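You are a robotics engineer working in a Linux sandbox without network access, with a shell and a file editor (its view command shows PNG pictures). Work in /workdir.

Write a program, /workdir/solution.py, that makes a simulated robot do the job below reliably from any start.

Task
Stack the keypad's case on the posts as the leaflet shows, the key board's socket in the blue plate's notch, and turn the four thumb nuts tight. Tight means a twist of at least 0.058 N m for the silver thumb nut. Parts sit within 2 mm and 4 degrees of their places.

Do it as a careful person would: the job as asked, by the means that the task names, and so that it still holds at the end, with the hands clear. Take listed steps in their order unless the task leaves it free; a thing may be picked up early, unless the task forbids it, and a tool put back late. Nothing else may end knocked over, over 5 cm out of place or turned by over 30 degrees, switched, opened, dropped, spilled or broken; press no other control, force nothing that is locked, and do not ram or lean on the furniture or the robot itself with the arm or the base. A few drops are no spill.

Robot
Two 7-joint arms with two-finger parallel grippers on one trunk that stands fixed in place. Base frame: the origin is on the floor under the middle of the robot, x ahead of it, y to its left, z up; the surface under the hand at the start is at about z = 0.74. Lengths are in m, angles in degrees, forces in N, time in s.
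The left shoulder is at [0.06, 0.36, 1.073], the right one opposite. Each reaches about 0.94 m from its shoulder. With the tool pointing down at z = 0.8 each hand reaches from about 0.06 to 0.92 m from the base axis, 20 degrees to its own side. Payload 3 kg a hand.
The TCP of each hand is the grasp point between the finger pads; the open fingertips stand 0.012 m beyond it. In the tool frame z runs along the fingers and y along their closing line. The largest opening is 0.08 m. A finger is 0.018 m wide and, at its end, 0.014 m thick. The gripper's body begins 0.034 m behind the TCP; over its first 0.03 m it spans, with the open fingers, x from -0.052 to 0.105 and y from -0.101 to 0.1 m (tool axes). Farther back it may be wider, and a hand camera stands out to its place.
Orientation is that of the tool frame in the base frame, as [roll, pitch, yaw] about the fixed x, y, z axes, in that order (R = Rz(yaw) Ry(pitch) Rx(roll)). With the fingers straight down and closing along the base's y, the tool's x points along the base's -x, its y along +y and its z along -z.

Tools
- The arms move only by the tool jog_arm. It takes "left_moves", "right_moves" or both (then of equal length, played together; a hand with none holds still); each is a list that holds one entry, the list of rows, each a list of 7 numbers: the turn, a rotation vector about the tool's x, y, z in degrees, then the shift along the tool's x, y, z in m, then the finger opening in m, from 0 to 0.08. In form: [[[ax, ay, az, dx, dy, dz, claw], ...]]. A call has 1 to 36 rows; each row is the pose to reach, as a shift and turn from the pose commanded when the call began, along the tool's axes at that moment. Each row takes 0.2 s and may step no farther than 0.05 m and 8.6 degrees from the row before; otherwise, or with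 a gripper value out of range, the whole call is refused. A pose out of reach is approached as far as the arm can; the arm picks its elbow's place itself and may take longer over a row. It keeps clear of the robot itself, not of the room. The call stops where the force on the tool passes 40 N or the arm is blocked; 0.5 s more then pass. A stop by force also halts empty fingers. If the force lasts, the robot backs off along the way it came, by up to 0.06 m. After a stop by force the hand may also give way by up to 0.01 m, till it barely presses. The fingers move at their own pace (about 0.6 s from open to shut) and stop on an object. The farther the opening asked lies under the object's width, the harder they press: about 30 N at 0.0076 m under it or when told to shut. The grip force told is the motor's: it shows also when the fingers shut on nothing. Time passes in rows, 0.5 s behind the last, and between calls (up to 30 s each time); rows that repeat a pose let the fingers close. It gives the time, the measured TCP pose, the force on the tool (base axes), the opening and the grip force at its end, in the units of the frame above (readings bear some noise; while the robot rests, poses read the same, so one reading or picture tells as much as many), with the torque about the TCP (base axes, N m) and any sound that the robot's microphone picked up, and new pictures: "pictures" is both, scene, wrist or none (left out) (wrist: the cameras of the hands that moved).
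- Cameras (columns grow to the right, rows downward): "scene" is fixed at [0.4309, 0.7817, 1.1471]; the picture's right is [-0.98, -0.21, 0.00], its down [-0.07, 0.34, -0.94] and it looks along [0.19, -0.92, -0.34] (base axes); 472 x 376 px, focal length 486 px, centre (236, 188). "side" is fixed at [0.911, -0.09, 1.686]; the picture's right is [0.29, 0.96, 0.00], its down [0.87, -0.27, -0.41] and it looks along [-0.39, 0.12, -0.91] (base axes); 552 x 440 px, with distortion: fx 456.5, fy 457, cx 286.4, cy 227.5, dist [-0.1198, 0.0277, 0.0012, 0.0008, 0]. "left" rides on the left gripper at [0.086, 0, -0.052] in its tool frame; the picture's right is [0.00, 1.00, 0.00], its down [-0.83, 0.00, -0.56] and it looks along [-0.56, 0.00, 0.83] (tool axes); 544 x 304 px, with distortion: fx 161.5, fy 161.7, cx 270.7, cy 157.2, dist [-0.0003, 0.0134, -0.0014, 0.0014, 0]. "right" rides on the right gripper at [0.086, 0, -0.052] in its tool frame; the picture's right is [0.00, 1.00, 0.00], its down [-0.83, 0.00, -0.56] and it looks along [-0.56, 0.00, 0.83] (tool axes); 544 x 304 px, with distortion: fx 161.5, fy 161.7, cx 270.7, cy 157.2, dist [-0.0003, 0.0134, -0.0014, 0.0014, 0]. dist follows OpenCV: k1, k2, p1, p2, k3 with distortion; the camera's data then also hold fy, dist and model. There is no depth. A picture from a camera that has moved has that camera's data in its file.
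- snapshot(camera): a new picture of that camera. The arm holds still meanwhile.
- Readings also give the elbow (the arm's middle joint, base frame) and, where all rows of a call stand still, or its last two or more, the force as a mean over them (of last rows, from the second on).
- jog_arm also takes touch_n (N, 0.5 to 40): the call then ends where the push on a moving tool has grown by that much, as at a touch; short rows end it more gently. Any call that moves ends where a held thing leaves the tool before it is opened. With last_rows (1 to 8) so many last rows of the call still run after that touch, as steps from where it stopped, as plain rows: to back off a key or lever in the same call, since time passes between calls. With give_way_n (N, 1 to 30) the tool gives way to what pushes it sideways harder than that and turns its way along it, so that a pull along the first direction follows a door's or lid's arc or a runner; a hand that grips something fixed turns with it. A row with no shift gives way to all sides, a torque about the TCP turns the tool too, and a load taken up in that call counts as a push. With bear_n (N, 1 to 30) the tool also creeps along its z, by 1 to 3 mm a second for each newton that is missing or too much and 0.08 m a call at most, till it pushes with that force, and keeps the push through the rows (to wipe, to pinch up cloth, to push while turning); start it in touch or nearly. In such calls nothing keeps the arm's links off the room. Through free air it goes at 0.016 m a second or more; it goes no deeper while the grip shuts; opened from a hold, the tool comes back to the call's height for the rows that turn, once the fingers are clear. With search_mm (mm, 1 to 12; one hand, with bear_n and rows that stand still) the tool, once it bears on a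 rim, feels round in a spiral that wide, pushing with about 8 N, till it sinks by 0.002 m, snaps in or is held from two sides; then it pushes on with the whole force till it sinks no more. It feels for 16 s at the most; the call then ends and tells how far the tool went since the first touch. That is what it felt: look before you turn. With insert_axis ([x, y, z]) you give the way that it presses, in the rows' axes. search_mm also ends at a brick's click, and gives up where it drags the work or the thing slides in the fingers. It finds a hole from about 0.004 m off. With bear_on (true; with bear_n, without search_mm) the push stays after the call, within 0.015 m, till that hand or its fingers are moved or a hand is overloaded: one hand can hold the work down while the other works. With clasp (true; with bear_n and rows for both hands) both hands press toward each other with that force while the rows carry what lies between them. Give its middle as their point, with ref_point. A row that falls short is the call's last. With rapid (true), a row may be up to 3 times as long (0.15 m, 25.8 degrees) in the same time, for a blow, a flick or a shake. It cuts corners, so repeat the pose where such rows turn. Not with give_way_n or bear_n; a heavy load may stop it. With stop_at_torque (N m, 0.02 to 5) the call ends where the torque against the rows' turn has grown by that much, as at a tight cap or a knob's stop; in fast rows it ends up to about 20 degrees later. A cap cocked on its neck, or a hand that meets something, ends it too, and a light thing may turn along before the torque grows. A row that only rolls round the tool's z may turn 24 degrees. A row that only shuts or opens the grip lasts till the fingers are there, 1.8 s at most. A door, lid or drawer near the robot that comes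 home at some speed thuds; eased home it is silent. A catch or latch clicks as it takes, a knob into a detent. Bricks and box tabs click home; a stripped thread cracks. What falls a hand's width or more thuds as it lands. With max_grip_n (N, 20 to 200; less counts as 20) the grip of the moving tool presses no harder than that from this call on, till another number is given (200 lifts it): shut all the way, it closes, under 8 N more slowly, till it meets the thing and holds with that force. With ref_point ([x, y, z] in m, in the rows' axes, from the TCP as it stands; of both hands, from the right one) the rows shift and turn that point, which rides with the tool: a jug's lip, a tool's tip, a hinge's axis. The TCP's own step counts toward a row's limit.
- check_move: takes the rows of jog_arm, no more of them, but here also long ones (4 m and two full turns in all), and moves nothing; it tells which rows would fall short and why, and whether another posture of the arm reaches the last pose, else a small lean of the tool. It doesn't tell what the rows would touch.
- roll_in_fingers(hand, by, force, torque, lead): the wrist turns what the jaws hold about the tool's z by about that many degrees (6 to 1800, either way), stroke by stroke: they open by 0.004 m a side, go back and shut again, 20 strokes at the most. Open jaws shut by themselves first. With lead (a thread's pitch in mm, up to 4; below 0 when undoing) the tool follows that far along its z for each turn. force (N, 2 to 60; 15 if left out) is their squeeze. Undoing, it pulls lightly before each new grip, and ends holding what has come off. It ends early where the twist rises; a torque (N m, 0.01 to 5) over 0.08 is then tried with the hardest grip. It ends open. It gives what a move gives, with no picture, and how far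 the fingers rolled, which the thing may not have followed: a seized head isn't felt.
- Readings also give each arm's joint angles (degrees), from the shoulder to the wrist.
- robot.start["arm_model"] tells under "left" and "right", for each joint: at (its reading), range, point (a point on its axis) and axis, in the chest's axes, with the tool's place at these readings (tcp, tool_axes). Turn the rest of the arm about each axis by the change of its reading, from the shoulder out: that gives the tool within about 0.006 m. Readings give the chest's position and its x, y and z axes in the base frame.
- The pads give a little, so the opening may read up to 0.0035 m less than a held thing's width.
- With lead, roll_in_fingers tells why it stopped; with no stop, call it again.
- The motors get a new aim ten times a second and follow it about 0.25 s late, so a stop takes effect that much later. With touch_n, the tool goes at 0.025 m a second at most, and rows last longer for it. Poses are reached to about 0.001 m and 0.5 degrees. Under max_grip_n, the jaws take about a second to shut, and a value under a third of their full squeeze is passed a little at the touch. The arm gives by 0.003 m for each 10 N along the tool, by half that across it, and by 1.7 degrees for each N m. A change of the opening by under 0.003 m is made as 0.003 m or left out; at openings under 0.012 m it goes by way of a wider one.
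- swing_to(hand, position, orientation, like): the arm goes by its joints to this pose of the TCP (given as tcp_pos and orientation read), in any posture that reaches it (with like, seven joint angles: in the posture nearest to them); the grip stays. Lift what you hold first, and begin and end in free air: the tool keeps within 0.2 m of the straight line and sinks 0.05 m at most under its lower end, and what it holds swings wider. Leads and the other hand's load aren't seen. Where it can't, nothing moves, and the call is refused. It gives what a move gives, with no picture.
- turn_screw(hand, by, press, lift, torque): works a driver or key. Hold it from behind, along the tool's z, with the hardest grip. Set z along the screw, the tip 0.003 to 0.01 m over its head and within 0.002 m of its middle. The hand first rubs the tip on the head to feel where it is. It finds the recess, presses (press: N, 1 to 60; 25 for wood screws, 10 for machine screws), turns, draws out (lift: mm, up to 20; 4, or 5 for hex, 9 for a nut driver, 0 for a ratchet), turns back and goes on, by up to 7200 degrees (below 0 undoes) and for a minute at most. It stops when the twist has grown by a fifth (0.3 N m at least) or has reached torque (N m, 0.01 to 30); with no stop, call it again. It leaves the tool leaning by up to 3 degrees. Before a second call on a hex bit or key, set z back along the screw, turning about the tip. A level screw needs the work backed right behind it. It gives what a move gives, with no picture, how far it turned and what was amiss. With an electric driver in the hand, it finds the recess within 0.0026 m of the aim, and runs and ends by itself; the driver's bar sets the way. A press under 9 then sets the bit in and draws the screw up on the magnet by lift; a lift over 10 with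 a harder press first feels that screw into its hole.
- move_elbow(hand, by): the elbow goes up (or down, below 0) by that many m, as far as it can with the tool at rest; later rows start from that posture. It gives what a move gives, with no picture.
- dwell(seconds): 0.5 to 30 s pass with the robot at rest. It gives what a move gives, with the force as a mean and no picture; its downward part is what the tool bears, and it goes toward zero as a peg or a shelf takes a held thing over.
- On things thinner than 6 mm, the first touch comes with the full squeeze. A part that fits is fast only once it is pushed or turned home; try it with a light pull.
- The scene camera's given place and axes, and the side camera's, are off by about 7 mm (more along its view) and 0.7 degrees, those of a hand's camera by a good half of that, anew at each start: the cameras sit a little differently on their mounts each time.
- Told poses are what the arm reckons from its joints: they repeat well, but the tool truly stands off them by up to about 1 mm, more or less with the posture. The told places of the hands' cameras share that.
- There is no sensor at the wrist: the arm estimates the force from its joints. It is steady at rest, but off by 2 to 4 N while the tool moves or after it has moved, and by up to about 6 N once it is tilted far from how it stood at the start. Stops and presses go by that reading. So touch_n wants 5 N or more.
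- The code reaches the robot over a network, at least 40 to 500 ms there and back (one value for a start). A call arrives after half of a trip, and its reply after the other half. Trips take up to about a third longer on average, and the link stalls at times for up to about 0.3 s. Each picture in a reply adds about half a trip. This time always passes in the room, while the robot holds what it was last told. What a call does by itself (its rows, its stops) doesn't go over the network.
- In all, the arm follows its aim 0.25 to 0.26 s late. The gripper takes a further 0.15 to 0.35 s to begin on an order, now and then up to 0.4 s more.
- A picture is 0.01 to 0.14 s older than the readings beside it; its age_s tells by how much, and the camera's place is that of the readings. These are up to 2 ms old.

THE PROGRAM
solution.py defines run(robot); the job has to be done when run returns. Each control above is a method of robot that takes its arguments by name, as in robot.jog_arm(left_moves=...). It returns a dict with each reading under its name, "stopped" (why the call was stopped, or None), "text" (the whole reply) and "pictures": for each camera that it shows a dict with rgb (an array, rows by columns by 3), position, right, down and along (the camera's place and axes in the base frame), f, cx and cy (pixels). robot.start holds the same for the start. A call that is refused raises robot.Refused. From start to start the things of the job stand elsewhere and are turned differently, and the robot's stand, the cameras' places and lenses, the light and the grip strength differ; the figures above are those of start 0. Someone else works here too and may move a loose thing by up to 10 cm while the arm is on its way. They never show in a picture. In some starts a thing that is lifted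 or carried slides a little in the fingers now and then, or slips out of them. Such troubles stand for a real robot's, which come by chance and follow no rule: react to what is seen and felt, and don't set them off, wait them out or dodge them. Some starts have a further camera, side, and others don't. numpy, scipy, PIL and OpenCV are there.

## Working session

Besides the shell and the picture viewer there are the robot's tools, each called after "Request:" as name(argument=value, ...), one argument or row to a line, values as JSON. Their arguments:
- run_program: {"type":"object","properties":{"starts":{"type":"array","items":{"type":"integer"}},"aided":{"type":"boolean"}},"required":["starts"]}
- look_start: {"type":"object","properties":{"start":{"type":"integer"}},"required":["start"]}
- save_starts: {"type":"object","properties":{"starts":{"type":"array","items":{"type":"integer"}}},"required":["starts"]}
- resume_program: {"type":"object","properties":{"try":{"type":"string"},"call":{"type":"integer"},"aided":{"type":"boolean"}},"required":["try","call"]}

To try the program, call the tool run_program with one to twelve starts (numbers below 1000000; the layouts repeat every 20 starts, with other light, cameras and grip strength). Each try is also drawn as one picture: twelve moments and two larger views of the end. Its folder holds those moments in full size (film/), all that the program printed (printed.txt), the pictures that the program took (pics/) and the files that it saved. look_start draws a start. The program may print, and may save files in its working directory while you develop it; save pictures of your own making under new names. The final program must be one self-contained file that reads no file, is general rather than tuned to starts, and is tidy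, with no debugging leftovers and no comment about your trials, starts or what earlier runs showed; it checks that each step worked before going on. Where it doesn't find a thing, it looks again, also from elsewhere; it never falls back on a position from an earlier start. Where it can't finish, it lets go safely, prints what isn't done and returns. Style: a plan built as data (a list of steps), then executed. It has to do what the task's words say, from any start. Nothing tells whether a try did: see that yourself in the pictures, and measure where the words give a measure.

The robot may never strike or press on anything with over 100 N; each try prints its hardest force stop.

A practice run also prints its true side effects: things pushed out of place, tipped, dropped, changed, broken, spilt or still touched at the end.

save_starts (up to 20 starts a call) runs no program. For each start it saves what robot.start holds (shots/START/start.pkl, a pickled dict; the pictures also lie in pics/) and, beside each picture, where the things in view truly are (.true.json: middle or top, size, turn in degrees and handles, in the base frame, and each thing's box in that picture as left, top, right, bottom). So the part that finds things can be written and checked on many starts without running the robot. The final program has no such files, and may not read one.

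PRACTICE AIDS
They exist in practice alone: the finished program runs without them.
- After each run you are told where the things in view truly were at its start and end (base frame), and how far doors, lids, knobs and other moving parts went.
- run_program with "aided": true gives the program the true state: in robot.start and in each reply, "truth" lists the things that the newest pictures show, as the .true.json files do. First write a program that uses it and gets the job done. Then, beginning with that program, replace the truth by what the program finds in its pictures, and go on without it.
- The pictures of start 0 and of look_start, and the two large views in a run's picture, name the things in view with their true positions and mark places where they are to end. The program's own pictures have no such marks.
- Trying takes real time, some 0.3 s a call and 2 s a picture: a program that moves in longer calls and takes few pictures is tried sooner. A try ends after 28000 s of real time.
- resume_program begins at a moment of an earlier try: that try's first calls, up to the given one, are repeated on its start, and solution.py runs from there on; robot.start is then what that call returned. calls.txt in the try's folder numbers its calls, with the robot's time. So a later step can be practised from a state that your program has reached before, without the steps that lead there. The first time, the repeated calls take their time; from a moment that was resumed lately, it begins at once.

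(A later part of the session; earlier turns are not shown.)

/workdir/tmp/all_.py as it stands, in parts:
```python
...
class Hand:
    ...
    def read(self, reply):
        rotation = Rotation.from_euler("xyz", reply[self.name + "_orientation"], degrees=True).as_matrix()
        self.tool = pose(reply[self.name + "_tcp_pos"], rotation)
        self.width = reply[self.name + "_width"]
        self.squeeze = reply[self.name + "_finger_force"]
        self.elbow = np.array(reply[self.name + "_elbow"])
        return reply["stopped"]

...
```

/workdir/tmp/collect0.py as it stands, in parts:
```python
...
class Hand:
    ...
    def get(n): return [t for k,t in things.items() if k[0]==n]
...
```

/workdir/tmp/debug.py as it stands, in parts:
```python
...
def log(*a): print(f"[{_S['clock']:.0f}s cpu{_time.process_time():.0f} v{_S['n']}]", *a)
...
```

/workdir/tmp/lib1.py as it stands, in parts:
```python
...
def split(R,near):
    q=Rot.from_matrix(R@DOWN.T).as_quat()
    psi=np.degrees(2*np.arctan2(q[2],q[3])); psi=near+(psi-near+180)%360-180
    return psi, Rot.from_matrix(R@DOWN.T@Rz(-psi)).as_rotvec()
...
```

```bash
cd /workdir && cat > solution.py <<'E'
import numpy as np
np.set_printoptions(suppress=True, precision=2, linewidth=200)
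def run(robot):
    def show(tag, r=None):
        o = robot.snapshot(camera='left')
        t = {x['name']: x for x in o['truth']}
        b = t.get('brass bottom plate')
        n = [(x['centre'], x['tilt']) for x in o['truth'] if 'nut' in x['name'] and abs(x['centre'][0]-0.697)<0.015 and abs(x['centre'][1]-0.1)<0.02]
        s = '' if r is None else f"{np.array(r['left_tcp_pos'])*1000} F{r['left_contact_force']} w{r['left_width']} {r['stopped']}"
        print(tag, s[:150], b and (b['centre'], b['yaw'], b['tilt']), n)
    def jog(zs, claw, **k):
        return robot.jog_arm(left_moves=[[[0,0,0,0,0,z/1000,claw] for z in zs]], **k)
    show('start', robot.start)
    show('feel', jog(np.linspace(0,10,8)[1:], 0.008, touch_n=6))
    show('open', jog([0]*4, 0.027))
    show('up', jog([-7.5,-15,-15], 0.027))
    show('up2', jog([-12,-12], 0.027))
    show('shut', jog([-20,-20], 0.0))
E
grep -n "class Nut" -A32 src/d_nuts.py; grep -n "POST" src/c_parts.py
```

```text
5:class Nut:
6-    """A thumb nut. Its frame lies in the middle of its head, with z pointing away from the collar."""
7-
8-    name = "thumb nut"
9-    RADIUS, COLLAR, BORE = 8 * MM, 4.5 * MM, 2 * MM
10-    TOP, FOOT = 4.3 * MM, -8.7 * MM
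11-    TILTS = (0, 51, 90, 180)        # it can rest on its collar, leaning, on its side and on its head
12-    boxes = [box((-7, 7), (-7, 7), (-4.3, 4.3)), box((-4, 4), (-4, 4), (-8.7, -4.3))]
13-
14-    @classmethod
15-    def resting(cls, tilt, azimuth):
16-        """The pose of a nut that rests on a floor at the origin, its top leaning toward the azimuth."""
17-        up, out = np.cos(np.radians(tilt)), np.sin(np.radians(tilt))
18-        height = max(cls.TOP * abs(up) + cls.RADIUS * out, -cls.FOOT * up + cls.COLLAR * out)
19-        return shift(z=height) @ turn("z", azimuth) @ turn("y", tilt)
20-
21-    @classmethod
22-    def outline(cls, eye):
23-        """The places and directions of the rims and flanks that show from the eye."""
24-        rims = [circle(0, 0, z / MM, radius / MM, count)[:, :2] for z, radius, count in
25-                ((cls.TOP, cls.RADIUS, 24), (-cls.TOP, cls.RADIUS, 16), (cls.FOOT, cls.COLLAR, 14))]
26-        across = unit(np.cross(UP, eye))
27-        flanks = [[side * radius * across + z * UP, UP] for side in (1, -1) for radius, z in
28-                  [(cls.RADIUS, z) for z in np.array([-3, -1, 1, 3]) * MM] + [(cls.COLLAR, z) for z in (-5.5 * MM, -7.5 * MM)]]
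29-        edges = np.concatenate(rims + [flanks] * bool(np.hypot(*unit(eye)[:2]) > 0.4))
30-        way = edges[:, None, 0] + unit(eye) * np.array([0.5, 1.5, 3, 5, 8, 12])[:, None] * MM
31-        bound = np.where(way[..., 2] > -cls.TOP, cls.RADIUS, cls.COLLAR) * (way[..., 2] < cls.TOP) * (way[..., 2] > cls.FOOT)
32-        return edges[np.all(np.hypot(way[..., 0], way[..., 1]) > bound - 0.03 * MM, axis=1)]
33-
34-
35-def grain(image):
36-    """For each pixel, how plainly an edge runs there, with twice the edge's angle, as two channels."""
37-    slopes = np.array(np.gradient(cv2.GaussianBlur(image, (0, 0), 0.7), axis=(0, 1)))
--
44:class NutSight:
45-    """Rates poses of a nut against one view."""
46-
47-    def __init__(self, view, solids=()):
48-        self.view, self.solids = view, list(solids)
49-        self.grain, self.grey = grain(view.colours()), view.colours().mean(axis=2)
50-
51-    def rate(self, place, offsets):
52-        """For the pose moved by each offset: how well edges run along its outline, in its weakest direction too, and
53-        how dark its bore is. None if too little of it shows."""
54-        view = self.view
55-        eye = apply(inverse(place), view.camera[:3, 3])
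56-        edges = Nut.outline(eye)
57-        edges = edges[view.shows(apply(place, edges[:, 0]), self.solids)]
58-        if len(edges) < 15:
59-            return None
60-        pixels, ahead = (view.project(apply(place, edges[:, 0] + step)) for step in (0, edges[:, 1] * 0.1 * MM))
61-        moves = (view.project(place[:3, 3] + offsets) - view.project(place[:3, 3]))[:, None]
62-        x, y = unit(ahead - pixels).T
63-        agreement = np.sum(sample(self.grain, pixels + moves) * np.column_stack([y * y - x * x, -2 * x * y]), axis=2)
64-        weights = np.column_stack([x, y, (x + y) * 0.71, (x - y) * 0.71]) ** 6
65-        by_direction = agreement @ weights / (weights.sum(axis=0) + 1)
66-        score = (by_direction.mean(axis=1) + by_direction.min(axis=1)) / 2 * np.sqrt(len(edges) / 45)
67-        end, facing = Nut.TOP if eye[2] > 0 else Nut.FOOT, abs(unit(eye)[2])
68-        if facing > 0.3:
69-            inner, outer = (sample(self.grey, view.project(apply(place, circle(0, 0, end / MM, radius, 12)[:, 0])) + moves) for radius in (0.7, 3.6))
70-            contrast = 1 - inner.mean(axis=1) / (np.sort(outer, axis=1)[:, :2].mean(axis=1) + 1)
71-            score += 0.4 * facing * (np.clip(1.8 * contrast, -0.2, 1) - 0.25)
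72-        return score
73-
74-
75-def rate_nut(sights, place, reach, step):
76-    """The best score of the pose when it is moved about on its floor, and that pose."""
5:POSTS = [(20, 49), (20, -49), (-20, 49), (-20, -49)]
6:POST_TOP = 35 * MM
30:    holes = [circle(x, y, 3, 2.3, 6, -1) for x, y in POSTS]
46:             blocks=[box((x - 2, x + 2), (y - 2, y + 2), (6, 35)) for x, y in POSTS])
52:                 [circle(x, y, 1.6, 3.6, 10, -1) for x, y in POSTS] + [polygon(rectangle(14, 52)[::-1], 1.6)], KEYS, mark=19)
```

Request:
resume_program(
  try="025_start91",
  call=479,
  aided=true,
)

```text
start 91: the program ran to its end; ended at 1350 s after 11 calls; force stops 0; side effects: none; picture: runs/026_start91/film.png
truly, at the start (base frame, m): purple case plate middle [0.718, 0.281, 0.758], turned -90.0 degrees; blue case plate middle [0.802, -0.181, 0.758], turned -90.0 degrees; white key board middle [0.802, 0.139, 0.768], turned -90.0 degrees; teal case plate middle [0.634, -0.181, 0.758], turned -90.0 degrees; green case plate middle [0.802, 0.281, 0.758], turned -90.0 degrees; yellow case plate middle [0.802, -0.039, 0.758], turned -90.0 degrees; orange case plate middle [0.634, 0.281, 0.758], turned -90.0 degrees; red case plate middle [0.718, -0.181, 0.758], turned -90.0 degrees; grey foam pad middle [0.634, 0.154, 0.758], turned -90.0 degrees; silver thumb nut middle [0.675, 0.137, 0.756], turned -47.0 degrees; silver thumb nut middle [0.634, 0.022, 0.756], turned -90.0 degrees; silver thumb nut middle [0.611, 0.096, 0.756], turned -179.0 degrees; silver thumb nut middle [0.664, -0.07, 0.756], turned 24.0 degrees; brass bottom plate middle [0.718, 0.05, 0.767], turned -90.0 degrees; black kit board middle [0.718, 0.05, 0.749],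 turned -90.0 degrees
truly, at the end (base frame, m): purple case plate middle [0.717, 0.051, 0.758], turned -90.0 degrees; blue case plate middle [0.717, 0.051, 0.761], turned -90.0 degrees; white key board middle [0.717, 0.051, 0.772], turned -90.0 degrees; teal case plate middle [0.717, 0.051, 0.765], turned -90.0 degrees; green case plate middle [0.717, 0.051, 0.768], turned -90.0 degrees; yellow case plate middle [0.717, 0.051, 0.771], turned -90.0 degrees; orange case plate middle [0.717, 0.051, 0.774], turned -90.0 degrees; red case plate middle [0.717, 0.051, 0.777], turned -90.0 degrees; grey foam pad middle [0.716, 0.052, 0.758], turned -89.0 degrees; silver thumb nut middle [0.737, 0.1, 0.785], turned -106.0 degrees; silver thumb nut middle [0.697, 0.1, 0.789], turned 22.0 degrees; silver thumb nut middle [0.611, 0.097, 0.756], turned -179.0 degrees; silver thumb nut middle [0.737, 0.002, 0.785], turned -128.0 degrees; brass bottom plate middle [0.717, 0.051, 0.767], turned -90.0 degrees; black kit board middle [0.718, 0.051, 0.749], turned -90.0 degrees; leaflet middle [0.96, 0.156, 0.873], turned -90.0 degrees
start [697.4 100.4 809.6] F[-0.5, -2.2, -1.6] w0.015 None ([0.718, 0.051, 0.767], -90.0, 0) [([0.697, 0.101, 0.795], 0)]
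feel [697.3  98.1 805.4] F[0.9, -3.2, -2.8] w0.015 stopped in row 5 (left hand): the force on the tool changed by as much as was asked; the commanded pose  ([0.717, 0.051, 0.767], -90.0, 0) [([0.697, 0.1, 0.789], 0)]
open [697.7 100.2 805.5] F[0.0, -1.8, -3.0] w0.0269 None ([0.717, 0.051, 0.767], -90.0, 0) [([0.697, 0.1, 0.789], 0)]
up [697.3 100.1 820.7] F[-1.1, -1.5, -3.3] w0.0269 None ([0.717, 0.051, 0.767], -90.0, 0) [([0.697, 0.1, 0.789], 0)]
up2 [697.4 100.1 832.5] F[-0.1, -1.6, -0.6] w0.0269 None ([0.717, 0.051, 0.767], -90.0, 0) [([0.697, 0.1, 0.789], 0)]
shut [697.  100.3 852. ] F[0.1, -1.5, 0.1] w0.0 None ([0.717, 0.051, 0.767], -90.0, 0) [([0.697, 0.1, 0.789], 0)]
```

```bash
cd /workdir && cat > solution.py <<'E'
import numpy as np
np.set_printoptions(suppress=True, precision=2, linewidth=200)
def run(robot):
    r = robot.start
    o = robot.snapshot(camera='left')
    t = {x['name']: x for x in o['truth']}
    b = t.get('brass bottom plate')
    print(f"{np.array(r['left_tcp_pos'])*1000} F{r['left_contact_force']} w{r['left_width']} {r['stopped']}", b and (b['centre'], b['yaw'], b['tilt']))
E
ls runs/026_start91; head -c 600 runs/026_start91/calls.txt | head -3; tail -13 runs/026_start91/calls.txt | head -4
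```

```text
calls.txt
film
film.png
pics
printed.txt
solution.py
1 1.5 s jog_arm
2 1.9 s snapshot
3 3.9 s jog_arm
478 1337.3 s jog_arm
479 1338.8 s jog_arm
480 1339.2 s snapshot
481 1341.2 s jog_arm
```

Request:
resume_program(
  try="025_start91",
  call=481,
  aided=true,
)

```text
start 91: the program ran to its end; ended at 1343 s after 1 calls; force stops 0; side effects: none; picture: runs/027_start91/film.png
truly, at the start (base frame, m): purple case plate middle [0.718, 0.281, 0.758], turned -90.0 degrees; blue case plate middle [0.802, -0.181, 0.758], turned -90.0 degrees; white key board middle [0.802, 0.139, 0.768], turned -90.0 degrees; teal case plate middle [0.634, -0.181, 0.758], turned -90.0 degrees; green case plate middle [0.802, 0.281, 0.758], turned -90.0 degrees; yellow case plate middle [0.802, -0.039, 0.758], turned -90.0 degrees; orange case plate middle [0.634, 0.281, 0.758], turned -90.0 degrees; red case plate middle [0.718, -0.181, 0.758], turned -90.0 degrees; grey foam pad middle [0.634, 0.154, 0.758], turned -90.0 degrees; silver thumb nut middle [0.675, 0.137, 0.756], turned -47.0 degrees; silver thumb nut middle [0.634, 0.022, 0.756], turned -90.0 degrees; silver thumb nut middle [0.611, 0.096, 0.756], turned -179.0 degrees; silver thumb nut middle [0.664, -0.07, 0.756], turned 24.0 degrees; brass bottom plate middle [0.718, 0.05, 0.767], turned -90.0 degrees; black kit board middle [0.718, 0.05, 0.749], turned -90.0 degrees
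truly, at the end (base frame, m): purple case plate middle [0.719, 0.052, 0.761], turned -88.0 degrees; blue case plate middle [0.719, 0.052, 0.764], turned -88.0 degrees; white key board middle [0.719, 0.052, 0.776], turned -88.0 degrees; teal case plate middle [0.719, 0.052, 0.768], turned -88.0 degrees; green case plate middle [0.719, 0.052, 0.771], turned -88.0 degrees; yellow case plate middle [0.719, 0.052, 0.774], turned -88.0 degrees; orange case plate middle [0.719, 0.052, 0.777], turned -87.0 degrees; red case plate middle [0.719, 0.053, 0.78], turned -88.0 degrees; silver thumb nut middle [0.737, 0.102, 0.788], turned -103.0 degrees; silver thumb nut middle [0.697, 0.1, 0.792], turned -27.0 degrees; silver thumb nut middle [0.611, 0.096, 0.756], turned -179.0 degrees; silver thumb nut middle [0.741, 0.004, 0.788], turned -126.0 degrees; brass bottom plate middle [0.719, 0.052, 0.771], turned -88.0 degrees; black kit board middle [0.718, 0.05, 0.749], turned -90.0 degrees; leaflet middle [0.96, 0.156, 0.873], turned -90.0 degrees
[697.3 100.  805.7] F[0.5, -1.5, 0.2] w0.0274 None ([0.719, 0.052, 0.771], -88.0, 0)
```

Request:
resume_program(
  try="025_start91",
  call=480,
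  aided=true,
)

```text
start 91: the program ran to its end; ended at 1341 s after 1 calls; force stops 0; side effects: sc nut1 is still touched; picture: runs/028_start91/film.png
truly, at the start (base frame, m): purple case plate middle [0.718, 0.281, 0.758], turned -90.0 degrees; blue case plate middle [0.802, -0.181, 0.758], turned -90.0 degrees; white key board middle [0.802, 0.139, 0.768], turned -90.0 degrees; teal case plate middle [0.634, -0.181, 0.758], turned -90.0 degrees; green case plate middle [0.802, 0.281, 0.758], turned -90.0 degrees; yellow case plate middle [0.802, -0.039, 0.758], turned -90.0 degrees; orange case plate middle [0.634, 0.281, 0.758], turned -90.0 degrees; red case plate middle [0.718, -0.181, 0.758], turned -90.0 degrees; grey foam pad middle [0.634, 0.154, 0.758], turned -90.0 degrees; silver thumb nut middle [0.675, 0.137, 0.756], turned -47.0 degrees; silver thumb nut middle [0.634, 0.022, 0.756], turned -90.0 degrees; silver thumb nut middle [0.611, 0.096, 0.756], turned -179.0 degrees; silver thumb nut middle [0.664, -0.07, 0.756], turned 24.0 degrees; brass bottom plate middle [0.718, 0.05, 0.767], turned -90.0 degrees; black kit board middle [0.718, 0.05, 0.749], turned -90.0 degrees
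truly, at the end (base frame, m): purple case plate middle [0.719, 0.052, 0.761], turned -87.0 degrees; blue case plate middle [0.719, 0.052, 0.764], turned -87.0 degrees; white key board middle [0.719, 0.052, 0.776], turned -87.0 degrees; teal case plate middle [0.719, 0.052, 0.769], turned -88.0 degrees; green case plate middle [0.719, 0.052, 0.772], turned -88.0 degrees; yellow case plate middle [0.719, 0.052, 0.775], turned -88.0 degrees; orange case plate middle [0.719, 0.052, 0.777], turned -87.0 degrees; red case plate middle [0.719, 0.053, 0.78], turned -88.0 degrees; silver thumb nut middle [0.737, 0.102, 0.788], turned -103.0 degrees; silver thumb nut middle [0.697, 0.1, 0.793], turned -27.0 degrees; silver thumb nut middle [0.611, 0.096, 0.756], turned -179.0 degrees; silver thumb nut middle [0.741, 0.004, 0.788], turned -126.0 degrees; brass bottom plate middle [0.719, 0.052, 0.771], turned -88.0 degrees; black kit board middle [0.718, 0.05, 0.749], turned -90.0 degrees; leaflet middle [0.96, 0.156, 0.873], turned -90.0 degrees
[696.8 100.3 804.5] F[-0.9, -1.0, -3.6] w0.0155 stopped in row 4 (left hand): the force on the tool changed by as much as was asked; the commanded pose now lies on the row's line, as far along as the tool got ([0.719, 0.052, 0.771], -88.0, 0)
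```

```bash
cd /workdir && python3 - <<'E'
import glob,re,collections
rows=[]
for f in sorted(glob.glob('runs/0*/log.txt')):
    L=open(f).read().splitlines()
    cur=None
    for i,l in enumerate(L):
        if 'pick thumb nut' in l:
            cur=[]; goal=l
        elif cur is not None and 'feel short' in l:
            cur.append(re.search(r'short (\S+)',l).group(1))
        elif cur is not None and ('hang_nut' in l or l.startswith('Trouble')):
            nxt=[x for x in L[i:i+8] if 'nut_gap' in x]
            g=nxt[0].split()[-1] if nxt else None
            if cur: rows.append((f[5:-8],cur,'hung' if 'hang_nut' in l else l.split(':')[-1][:40],g))
            cur=None
print(len(rows))
one=[r for r in rows if len(r[1])==1 and r[2]=='hung']
print('first go',len(one),sorted(float(r[1][0]) for r in one))
print([ (r[0],r[1],r[3]) for r in one if r[3] is None or r[3]=='bare' or not 2<float(r[3])<3.3])
for r in rows:
    if r not in one: print(r)
E
```

```text
72
first go 67 [2.8, 3.1, 3.2, 3.3, 3.4, 3.4, 3.4, 3.4, 3.5, 3.5, 3.5, 3.5, 3.5, 3.6, 3.6, 3.6, 3.6, 3.6, 3.6, 3.6, 3.6, 3.7, 3.7, 3.7, 3.7, 3.7, 3.8, 3.8, 3.8, 3.8, 3.8, 3.8, 3.8, 3.9, 3.9, 3.9, 3.9, 3.9, 4.0, 4.0, 4.1, 4.1, 4.1, 4.1, 4.1, 4.1, 4.1, 4.1, 4.2, 4.2, 4.2, 4.3, 4.3, 4.3, 4.3, 4.3, 4.3, 4.3, 4.3, 4.4, 4.5, 4.5, 4.6, 4.6, 4.9, 5.1, 5.3]
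[('025_start91', ['5.1'], '6.1')]
('017_start45', ['6.7', '7.1', '7.0'], ' the held thing left the tool; the comma', '2.8')
('025_start88', ['5.5', '5.7'], 'hung', '2.6')
('025_start88', ['5.6', '8.3'], ' the thumb nut has left the fingers', '2.5')
('025_start93', ['6.1', '5.9', '6.0', '8.0'], ' the thumb nut has left the fingers', '2.7')
('025_start96', ['5.5', '6.5', '8.5', '6.5', '8.4'], ' the thumb nut has left the fingers', '2.5')
```

```bash
cd /workdir && cat > solution.py <<'E'
import numpy as np
np.set_printoptions(suppress=True, precision=1, linewidth=200)
def run(robot):
    def show(tag, r=None):
        o = robot.snapshot(camera='left')
        t = {x['name']: x for x in o['truth']}
        b = t.get('brass bottom plate')
        n = [(x['centre'], x['tilt'], x['yaw']) for x in o['truth'] if 'nut' in x['name'] and abs(x['centre'][0]-0.697)<0.015 and abs(x['centre'][1]-0.1)<0.02]
        s = '' if r is None else f"{np.array(r['left_tcp_pos'])*1000} F{r['left_contact_force']} w{r['left_width']} {r['stopped']}"
        print(tag, s[:90], b and (b['centre'], b['yaw'], b['tilt']), n)
    def jog(zs, claw, **k):
        return robot.jog_arm(left_moves=[[[0,0,0,0,0,z/1000,claw] for z in zs]], **k)
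    show('start', robot.start)
    for k in range(12):
        show(k, jog([0.35,0.7], 0.008))
    show('open', jog([0]*4, 0.027))
E
```

```text
(no output)
```

Request:
resume_program(
  try="025_start91",
  call=479,
  aided=true,
)

```text
start 91: the program ran to its end; ended at 1365 s after 27 calls; force stops 0; side effects: none; picture: runs/029_start91/film.png
truly, at the start (base frame, m): purple case plate middle [0.718, 0.281, 0.758], turned -90.0 degrees; blue case plate middle [0.802, -0.181, 0.758], turned -90.0 degrees; white key board middle [0.802, 0.139, 0.768], turned -90.0 degrees; teal case plate middle [0.634, -0.181, 0.758], turned -90.0 degrees; green case plate middle [0.802, 0.281, 0.758], turned -90.0 degrees; yellow case plate middle [0.802, -0.039, 0.758], turned -90.0 degrees; orange case plate middle [0.634, 0.281, 0.758], turned -90.0 degrees; red case plate middle [0.718, -0.181, 0.758], turned -90.0 degrees; grey foam pad middle [0.634, 0.154, 0.758], turned -90.0 degrees; silver thumb nut middle [0.675, 0.137, 0.756], turned -47.0 degrees; silver thumb nut middle [0.634, 0.022, 0.756], turned -90.0 degrees; silver thumb nut middle [0.611, 0.096, 0.756], turned -179.0 degrees; silver thumb nut middle [0.664, -0.07, 0.756], turned 24.0 degrees; brass bottom plate middle [0.718, 0.05, 0.767], turned -90.0 degrees; black kit board middle [0.718, 0.05, 0.749], turned -90.0 degrees
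truly, at the end (base frame, m): purple case plate middle [0.717, 0.05, 0.758], turned -90.0 degrees; blue case plate middle [0.718, 0.05, 0.761], turned -90.0 degrees; white key board middle [0.718, 0.05, 0.772], turned -90.0 degrees; teal case plate middle [0.718, 0.05, 0.765], turned -90.0 degrees; green case plate middle [0.717, 0.051, 0.768], turned -90.0 degrees; yellow case plate middle [0.718, 0.05, 0.771], turned -90.0 degrees; orange case plate middle [0.718, 0.051, 0.774], turned -90.0 degrees; red case plate middle [0.718, 0.051, 0.777], turned -90.0 degrees; silver thumb nut middle [0.738, 0.1, 0.785], turned -106.0 degrees; silver thumb nut middle [0.698, 0.1, 0.789], turned -43.0 degrees; silver thumb nut middle [0.611, 0.096, 0.756], turned -179.0 degrees; silver thumb nut middle [0.738, 0.002, 0.785], turned -128.0 degrees; brass bottom plate middle [0.718, 0.051, 0.767], turned -90.0 degrees; black kit board middle [0.718, 0.05, 0.749], turned -90.0 degrees; leaflet middle [0.96, 0.156, 0.873], turned -90.0 degrees
start [697.4 100.4 809.6] F[-0.5, -2.2, -1.6] w0.015 None ([0.718, 0.051, 0.767], -90.0, 0) [([0.697, 0.101, 0.795], 0, -40.0)]
0 [697.3 100.3 808.4] F[-0.6, -1.0, -1.6] w0.015 None ([0.718, 0.051, 0.767], -90.0, 0) [([0.697, 0.101, 0.794], 0, -40.0)]
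1 [697.3 100.2 808.5] F[-0.6, -1.1, -1.7] w0.015 None ([0.718, 0.051, 0.767], -90.0, 0) [([0.697, 0.101, 0.794], 0, -40.0)]
2 [697.5 100.5 807.4] F[-0.8, -1.5, -0.5] w0.015 None ([0.718, 0.051, 0.767], -90.0, 0) [([0.697, 0.101, 0.793], 0, -40.0)]
3 [697.3 100.2 806.4] F[-1.3, -1.2, -0.8] w0.015 None ([0.718, 0.051, 0.767], -90.0, 0) [([0.697, 0.101, 0.792], 0, -40.0)]
4 [697.3 100.2 806.5] F[-1.2, -1.3, -0.6] w0.015 None ([0.718, 0.051, 0.767], -90.0, 0) [([0.697, 0.101, 0.792], 0, -40.0)]
5 [697.3 100.3 805.5] F[-0.5, -0.5, -0.7] w0.0146 None ([0.717, 0.051, 0.767], -90.0, 0) [([0.697, 0.1, 0.789], 0, -43.0)]
6 [697.4 100.3 805.5] F[-1.2, -0.3, 2.0] w0.0146 None ([0.717, 0.051, 0.767], -90.0, 0) [([0.697, 0.1, 0.789], 0, -43.0)]
7 [697.4 100.3 805.5] F[-0.6, -0.4, 2.2] w0.0146 None ([0.717, 0.051, 0.767], -90.0, 0) [([0.697, 0.1, 0.789], 0, -43.0)]
8 [697.4 100.3 805.5] F[-1.5, 0.0, 4.1] w0.0146 None ([0.717, 0.051, 0.767], -90.0, 0) [([0.697, 0.1, 0.789], 0, -43.0)]
9 [697.5 100.3 805.5] F[-2.3, 0.3, 6.2] w0.0146 None ([0.718, 0.051, 0.767], -90.0, 0) [([0.697, 0.1, 0.789], 0, -43.0)]
10 [697.6 100.3 805.5] F[-3.3, 0.7, 7.8] w0.0146 None ([0.718, 0.051, 0.767], -90.0, 0) [([0.698, 0.1, 0.789], 0, -43.0)]
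11 [697.7 100.3 805.5] F[-2.9, 0.7, 7.9] w0.0146 None ([0.718, 0.051, 0.767], -90.0, 0) [([0.698, 0.1, 0.789], 0, -43.0)]
open [697.7 100.3 805.5] F[0.0, -0.7, -0.4] w0.0267 None ([0.718, 0.051, 0.767], -90.0, 0) [([0.698, 0.1, 0.789], 0, -43.0)]
```

```bash
cd /workdir && cat > solution.py <<'E'
import numpy as np
np.set_printoptions(suppress=True, precision=1, linewidth=200)
def run(robot):
    def show(tag, r=None):
        o = robot.snapshot(camera='left')
        t = {x['name']: x for x in o['truth']}
        b = t.get('brass bottom plate')
        n = [(x['centre'], x['tilt'], x['yaw']) for x in o['truth'] if 'nut' in x['name'] and abs(x['centre'][0]-0.697)<0.015 and abs(x['centre'][1]-0.1)<0.02]
        s = '' if r is None else f"{np.array(r['left_tcp_pos'])*1000} F{r['left_contact_force']} w{r['left_width']} {r['stopped']}"
        print(tag, s[:90], b and (b['centre'], b['yaw'], b['tilt']), n)
        return n
    def jog(ps, claw, **k):
        return robot.jog_arm(left_moves=[[[0,0,0,p[0]/1000,p[1]/1000,p[2]/1000,claw] for p in ps]], **k)
    jog([(0,4,0)]*2, 0.008)
    for off in (4,3.5,3,2.5,2,1.5,1):
        n = show(off, jog([(0,0,z) for z in (1.5,3,4.5,6,6)], 0.008))
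        if n[0][0][2] < 0.7895: break
        jog([(0,0,-3),(0,0,-6),(0,-0.5,-6),(0,-0.5,-6)], 0.008)
    show('open', jog([(0,0,0)]*4, 0.027))
E
```

```text
(no output)
```

Request:
resume_program(
  try="025_start91",
  call=479,
  aided=true,
)

```text
start 91: the program ran to its end; ended at 1372 s after 24 calls; force stops 0; side effects: none; picture: runs/030_start91/film.png
truly, at the start (base frame, m): purple case plate middle [0.718, 0.281, 0.758], turned -90.0 degrees; blue case plate middle [0.802, -0.181, 0.758], turned -90.0 degrees; white key board middle [0.802, 0.139, 0.768], turned -90.0 degrees; teal case plate middle [0.634, -0.181, 0.758], turned -90.0 degrees; green case plate middle [0.802, 0.281, 0.758], turned -90.0 degrees; yellow case plate middle [0.802, -0.039, 0.758], turned -90.0 degrees; orange case plate middle [0.634, 0.281, 0.758], turned -90.0 degrees; red case plate middle [0.718, -0.181, 0.758], turned -90.0 degrees; grey foam pad middle [0.634, 0.154, 0.758], turned -90.0 degrees; silver thumb nut middle [0.675, 0.137, 0.756], turned -47.0 degrees; silver thumb nut middle [0.634, 0.022, 0.756], turned -90.0 degrees; silver thumb nut middle [0.611, 0.096, 0.756], turned -179.0 degrees; silver thumb nut middle [0.664, -0.07, 0.756], turned 24.0 degrees; brass bottom plate middle [0.718, 0.05, 0.767], turned -90.0 degrees; black kit board middle [0.718, 0.05, 0.749], turned -90.0 degrees
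truly, at the end (base frame, m): purple case plate middle [0.717, 0.055, 0.76], turned -90.0 degrees; blue case plate middle [0.718, 0.055, 0.762], turned -90.0 degrees; white key board middle [0.717, 0.054, 0.774], turned -90.0 degrees; teal case plate middle [0.718, 0.055, 0.767], turned -90.0 degrees; green case plate middle [0.717, 0.055, 0.77], turned -90.0 degrees; yellow case plate middle [0.717, 0.054, 0.773], turned -90.0 degrees; orange case plate middle [0.717, 0.055, 0.776], turned -90.0 degrees; red case plate middle [0.717, 0.055, 0.779], turned -90.0 degrees; silver thumb nut middle [0.737, 0.103, 0.788], turned -106.0 degrees; silver thumb nut middle [0.703, 0.085, 0.789], turned 158.0 degrees; silver thumb nut middle [0.611, 0.096, 0.756], turned -179.0 degrees; silver thumb nut middle [0.738, 0.005, 0.785], turned -128.0 degrees; brass bottom plate middle [0.717, 0.055, 0.769], turned -90.0 degrees; black kit board middle [0.718, 0.05, 0.749], turned -90.0 degrees; leaflet middle [0.96, 0.156, 0.873], turned -90.0 degrees
4 [701.6 100.1 805.9] F[-1.5, -1.9, 3.4] w0.015 None ([0.718, 0.051, 0.767], -90.0, 0) [([0.702, 0.101, 0.791], 0, -40.0)]
3.5 [701.1  99.7 805.9] F[-2.2, -0.9, 3.4] w0.015 None ([0.718, 0.051, 0.767], -90.0, 0) [([0.701, 0.101, 0.791], 0, -40.0)]
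3 [700.3  99.8 805.2] F[-2.8, -0.3, 3.2] w0.015 None ([0.718, 0.051, 0.767], -90.0, 0) [([0.7, 0.101, 0.79], 0, -40.0)]
2.5 [698.6  99.2 805.8] F[-2.2, -1.3, 3.5] w0.015 None ([0.719, 0.052, 0.769], -90.0, 2) [([0.699, 0.101, 0.792], 2, -46.0)]
2 [698.6 100.  805.8] F[-3.5, 1.7, 1.0] w0.015 None ([0.719, 0.053, 0.769], -90.0, 2) [([0.699, 0.102, 0.792], 2, -46.0)]
1.5 [698.4  99.5 805.9] F[-0.2, -2.2, 2.0] w0.015 None ([0.718, 0.053, 0.769], -90.0, 2) [([0.698, 0.102, 0.792], 2, -46.0)]
1 [697.8  99.6 805.5] F[-2.4, -0.6, 2.4] w0.015 None ([0.718, 0.054, 0.769], -90.0, 2) [([0.698, 0.102, 0.792], 2, -46.0)]
open [696.9  99.4 810.9] F[-1.7, -1.8, -1.0] w0.027 None ([0.717, 0.055, 0.769], -90.0, 2) [([0.703, 0.085, 0.789], 92, 158.0)]
```

```bash
cd /workdir && cat > solution.py <<'E'
import numpy as np
np.set_printoptions(suppress=True, precision=1, linewidth=200)
def run(robot):
    def show(tag, r=None):
        o = robot.snapshot(camera='left')
        t = {x['name']: x for x in o['truth']}
        b = t.get('brass bottom plate')
        n = [(x['centre'], x['tilt'], x['yaw']) for x in o['truth'] if 'nut' in x['name'] and abs(x['centre'][0]-0.697)<0.025 and abs(x['centre'][1]-0.1)<0.025]
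        s = '' if r is None else f"{np.array(r['left_tcp_pos'])*1000} F{r['left_contact_force']} w{r['left_width']} {r['stopped']}"
        print(tag, s[:90], b and (b['centre'], b['yaw'], b['tilt']), n)
        return n
    def jog(ps, claw, **k):
        return robot.jog_arm(left_moves=[[[0,0,0,p[0]/1000,p[1]/1000,p[2]/1000,claw] for p in ps]], **k)
    for off, down in ((0, 1.5), (1, 1.5), (1.5, 1.5), (0, 0), (1, 0), (2, 1.5)):
        show((off, down), jog([(0,off,down)]*3, 0.008))
        n = show('open', jog([(0,0,0)]*4, 0.027))
        if not n or n[0][1] > 5: break
        jog([(0,-off,3-down)]*3, 0.027)
        jog([(0,0,0)]*4, 0.008)
        show('lift', jog([(0,0,-4),(0,0,-8),(0,0,-8)], 0.008))
        o = robot.snapshot(camera='left')
        n = show('back', jog([(0,0,2),(0,0,2)], 0.008))
E
```

```text
(no output)
```

Request:
resume_program(
  try="025_start91",
  call=479,
  aided=true,
)

```text
start 91: the program ran to its end; ended at 1414 s after 66 calls; force stops 0; side effects: none; picture: runs/031_start91/film.png
truly, at the start (base frame, m): purple case plate middle [0.718, 0.281, 0.758], turned -90.0 degrees; blue case plate middle [0.802, -0.181, 0.758], turned -90.0 degrees; white key board middle [0.802, 0.139, 0.768], turned -90.0 degrees; teal case plate middle [0.634, -0.181, 0.758], turned -90.0 degrees; green case plate middle [0.802, 0.281, 0.758], turned -90.0 degrees; yellow case plate middle [0.802, -0.039, 0.758], turned -90.0 degrees; orange case plate middle [0.634, 0.281, 0.758], turned -90.0 degrees; red case plate middle [0.718, -0.181, 0.758], turned -90.0 degrees; grey foam pad middle [0.634, 0.154, 0.758], turned -90.0 degrees; silver thumb nut middle [0.675, 0.137, 0.756], turned -47.0 degrees; silver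 thumb nut middle [0.634, 0.022, 0.756], turned -90.0 degrees; silver thumb nut middle [0.611, 0.096, 0.756], turned -179.0 degrees; silver thumb nut middle [0.664, -0.07, 0.756], turned 24.0 degrees; brass bottom plate middle [0.718, 0.05, 0.767], turned -90.0 degrees; black kit board middle [0.718, 0.05, 0.749], turned -90.0 degrees
truly, at the end (base frame, m): purple case plate middle [0.717, 0.051, 0.758], turned -90.0 degrees; blue case plate middle [0.718, 0.051, 0.761], turned -90.0 degrees; white key board middle [0.717, 0.051, 0.772], turned -90.0 degrees; teal case plate middle [0.718, 0.05, 0.765], turned -90.0 degrees; green case plate middle [0.717, 0.051, 0.768], turned -90.0 degrees; yellow case plate middle [0.717, 0.051, 0.771], turned -90.0 degrees; orange case plate middle [0.717, 0.051, 0.774], turned -90.0 degrees; red case plate middle [0.717, 0.051, 0.777], turned -90.0 degrees; silver thumb nut middle [0.738, 0.1, 0.785], turned -106.0 degrees; silver thumb nut middle [0.698, 0.1, 0.789], turned -39.0 degrees; silver thumb nut middle [0.611, 0.096, 0.756], turned -179.0 degrees; silver thumb nut middle [0.738, 0.002, 0.785], turned -128.0 degrees; brass bottom plate middle [0.718, 0.051, 0.767], turned -90.0 degrees; black kit board middle [0.718, 0.05, 0.749], turned -90.0 degrees; leaflet middle [0.96, 0.156, 0.873], turned -90.0 degrees
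 100.5 811.2] F[-1.2, -0.2, -1.0] w0.008 None ([0.718, 0.051, 0.767], -90.0, 0) [([0.698, 0.1, 0.789], 0, -39.0)]
open [697.8 100.5 811.2] F[-1.0, -0.3, -0.9] w0.027 None ([0.718, 0.051, 0.767], -90.0, 0) [([0.698, 0.1, 0.789], 0, -39.0)]
lift [697.  100.2 817.1] F[-0.9, -1.0, -1.1] w0.008 None ([0.718, 0.051, 0.767], -90.0, 0) [([0.698, 0.1, 0.789], 0, -39.0)]
back [697.2 100.1 815.2] F[-0.9, -2.4, -1.9] w0.008 None ([0.718, 0.051, 0.767], -90.0, 0) [([0.698, 0.1, 0.789], 0, -39.0)]
(1.5, 1.5) [698.5 100.4 814.2] F[-1.2, -1.6, -0.6] w0.008 None ([0.718, 0.051, 0.767], -90.0, 0) [([0.698, 0.1, 0.789], 0, -39.0)]
open [698.5 100.3 814.2] F[-1.3, -1.6, -0.6] w0.027 None ([0.718, 0.051, 0.767], -90.0, 0) [([0.698, 0.1, 0.789], 0, -39.0)]
lift [696.9 100.2 820.6] F[-0.8, -1.8, -0.8] w0.008 None ([0.718, 0.051, 0.767], -90.0, 0) [([0.698, 0.1, 0.789], 0, -39.0)]
back [697.  100.2 817.8] F[-0.5, -0.9, 0.0] w0.008 None ([0.718, 0.051, 0.767], -90.0, 0) [([0.698, 0.1, 0.789], 0, -39.0)]
(0, 0) [697.  100.2 817.9] F[-0.6, -1.0, 0.2] w0.008 None ([0.718, 0.051, 0.767], -90.0, 0) [([0.698, 0.1, 0.789], 0, -39.0)]
open [697.  100.2 817.9] F[-0.5, -1.0, 0.2] w0.027 None ([0.718, 0.051, 0.767], -90.0, 0) [([0.698, 0.1, 0.789], 0, -39.0)]
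lift [697.3 100.2 823. ] F[-0.2, -3.0, -0.2] w0.008 None ([0.718, 0.051, 0.767], -90.0, 0) [([0.698, 0.1, 0.789], 0, -39.0)]
back [697.1 100.3 821.1] F[-0.7, -3.8, -0.7] w0.008 None ([0.718, 0.051, 0.767], -90.0, 0) [([0.698, 0.1, 0.789], 0, -39.0)]
(1, 0) [697.1 100.3 821.2] F[-0.8, -3.9, -0.6] w0.008 None ([0.718, 0.051, 0.767], -90.0, 0) [([0.698, 0.1, 0.789], 0, -39.0)]
open [697.6 100.3 821.4] F[-1.4, -2.8, 0.6] w0.027 None ([0.718, 0.051, 0.767], -90.0, 0) [([0.698, 0.1, 0.789], 0, -39.0)]
lift [696.9 100.  826.3] F[0.5, -0.8, 0.1] w0.0082 None ([0.718, 0.051, 0.767], -90.0, 0) [([0.698, 0.1, 0.789], 0, -39.0)]
back [696.7 100.  824.5] F[-0.4, -0.4, -0.7] w0.0082 None ([0.718, 0.051, 0.767], -90.0, 0) [([0.698, 0.1, 0.789], 0, -39.0)]
(2, 1.5) [698.5 100.  822.9] F[-0.2, -0.9, 0.4] w0.0082 None ([0.718, 0.051, 0.767], -90.0, 0) [([0.698, 0.1, 0.789], 0, -39.0)]
open [698.5 100.  823. ] F[-0.1, -0.8, 0.3] w0.027 None ([0.718, 0.051, 0.767], -90.0, 0) [([0.698, 0.1, 0.789], 0, -39.0)]
lift [696.9 100.  828.9] F[-0.7, -1.1, -0.5] w0.0082 None ([0.718, 0.051, 0.767], -90.0, 0) [([0.698, 0.1, 0.789], 0, -39.0)]
back [697.  100.  827.6] F[-0.5, -2.1, -0.2] w0.0082 None ([0.718, 0.051, 0.767], -90.0, 0) [([0.698, 0.1, 0.789], 0, -39.0)]
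```

```bash
cd /workdir && head -6 runs/031_start91/printed.txt | cut -c1-170; sed -i 's/for off, down in .*/for off, down in ((2, 1.0),):/; s/if not n or n\[0\]\[1\] > 5: break/break/' solution.py
```

```text
(0, 1.5) [697.4 100.1 808.4] F[-0.8, -3.0, -1.2] w0.015 None ([0.718, 0.051, 0.767], -90.0, 0) [([0.697, 0.101, 0.793], 0, -40.0)]
open [697.4 100.1 808.5] F[-1.2, -3.2, -1.0] w0.027 None ([0.718, 0.051, 0.767], -90.0, 0) [([0.698, 0.1, 0.789], 0, -41.0)]
lift [696.9  99.9 814.5] F[-2.1, -0.7, -1.3] w0.008 stopped in row 3 (left hand): the held thin ([0.718, 0.051, 0.767], -90.0, 0) [([0.698, 0.1, 0.789], 0, -39.0)]
back [696.9 100.4 812.3] F[-1.2, -0.7, -0.9] w0.008 None ([0.718, 0.051, 0.767], -90.0, 0) [([0.698, 0.1, 0.789], 0, -39.0)]
(1, 1.5) [697.8 100.5 811.2] F[-1.2, -0.2, -1.0] w0.008 None ([0.718, 0.051, 0.767], -90.0, 0) [([0.698, 0.1, 0.789], 0, -39.0)]
open [697.8 100.5 811.2] F[-1.0, -0.3, -0.9] w0.027 None ([0.718, 0.051, 0.767], -90.0, 0) [([0.698, 0.1, 0.789], 0, -39.0)]
```

Request:
resume_program(
  try="025_start91",
  call=479,
  aided=true,
)

```text
start 91: the program ran to its end; ended at 1344 s after 4 calls; force stops 0; side effects: none; picture: runs/032_start91/film.png
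truly, at the start (base frame, m): purple case plate middle [0.718, 0.281, 0.758], turned -90.0 degrees; blue case plate middle [0.802, -0.181, 0.758], turned -90.0 degrees; white key board middle [0.802, 0.139, 0.768], turned -90.0 degrees; teal case plate middle [0.634, -0.181, 0.758], turned -90.0 degrees; green case plate middle [0.802, 0.281, 0.758], turned -90.0 degrees; yellow case plate middle [0.802, -0.039, 0.758], turned -90.0 degrees; orange case plate middle [0.634, 0.281, 0.758], turned -90.0 degrees; red case plate middle [0.718, -0.181, 0.758], turned -90.0 degrees; grey foam pad middle [0.634, 0.154, 0.758], turned -90.0 degrees; silver thumb nut middle [0.675, 0.137, 0.756], turned -47.0 degrees; silver thumb nut middle [0.634, 0.022, 0.756], turned -90.0 degrees; silver thumb nut middle [0.611, 0.096, 0.756], turned -179.0 degrees; silver thumb nut middle [0.664, -0.07, 0.756], turned 24.0 degrees; brass bottom plate middle [0.718, 0.05, 0.767], turned -90.0 degrees; black kit board middle [0.718, 0.05, 0.749], turned -90.0 degrees
truly, at the end (base frame, m): purple case plate middle [0.718, 0.051, 0.758], turned -90.0 degrees; blue case plate middle [0.718, 0.051, 0.761], turned -90.0 degrees; white key board middle [0.718, 0.051, 0.772], turned -90.0 degrees; teal case plate middle [0.718, 0.05, 0.765], turned -90.0 degrees; green case plate middle [0.718, 0.051, 0.768], turned -90.0 degrees; yellow case plate middle [0.718, 0.05, 0.771], turned -90.0 degrees; orange case plate middle [0.718, 0.051, 0.774], turned -90.0 degrees; red case plate middle [0.718, 0.051, 0.777], turned -90.0 degrees; silver thumb nut middle [0.738, 0.1, 0.785], turned -106.0 degrees; silver thumb nut middle [0.698, 0.1, 0.789], turned -41.0 degrees; silver thumb nut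 middle [0.611, 0.096, 0.756], turned -179.0 degrees; silver thumb nut middle [0.738, 0.002, 0.785], turned -129.0 degrees; brass bottom plate middle [0.718, 0.051, 0.767], turned -90.0 degrees; black kit board middle [0.718, 0.05, 0.749], turned -90.0 degrees; leaflet middle [0.96, 0.156, 0.873], turned -90.0 degrees
(2, 1.0) [699.6  99.7 808.9] F[-1.0, -3.7, -0.8] w0.015 None ([0.718, 0.051, 0.767], -90.0, 0) [([0.7, 0.101, 0.794], 0, -40.0)]
open [699.6  99.7 808.9] F[-1.2, -3.6, -0.6] w0.027 None ([0.718, 0.051, 0.767], -90.0, 0) [([0.698, 0.1, 0.789], 0, -41.0)]
```

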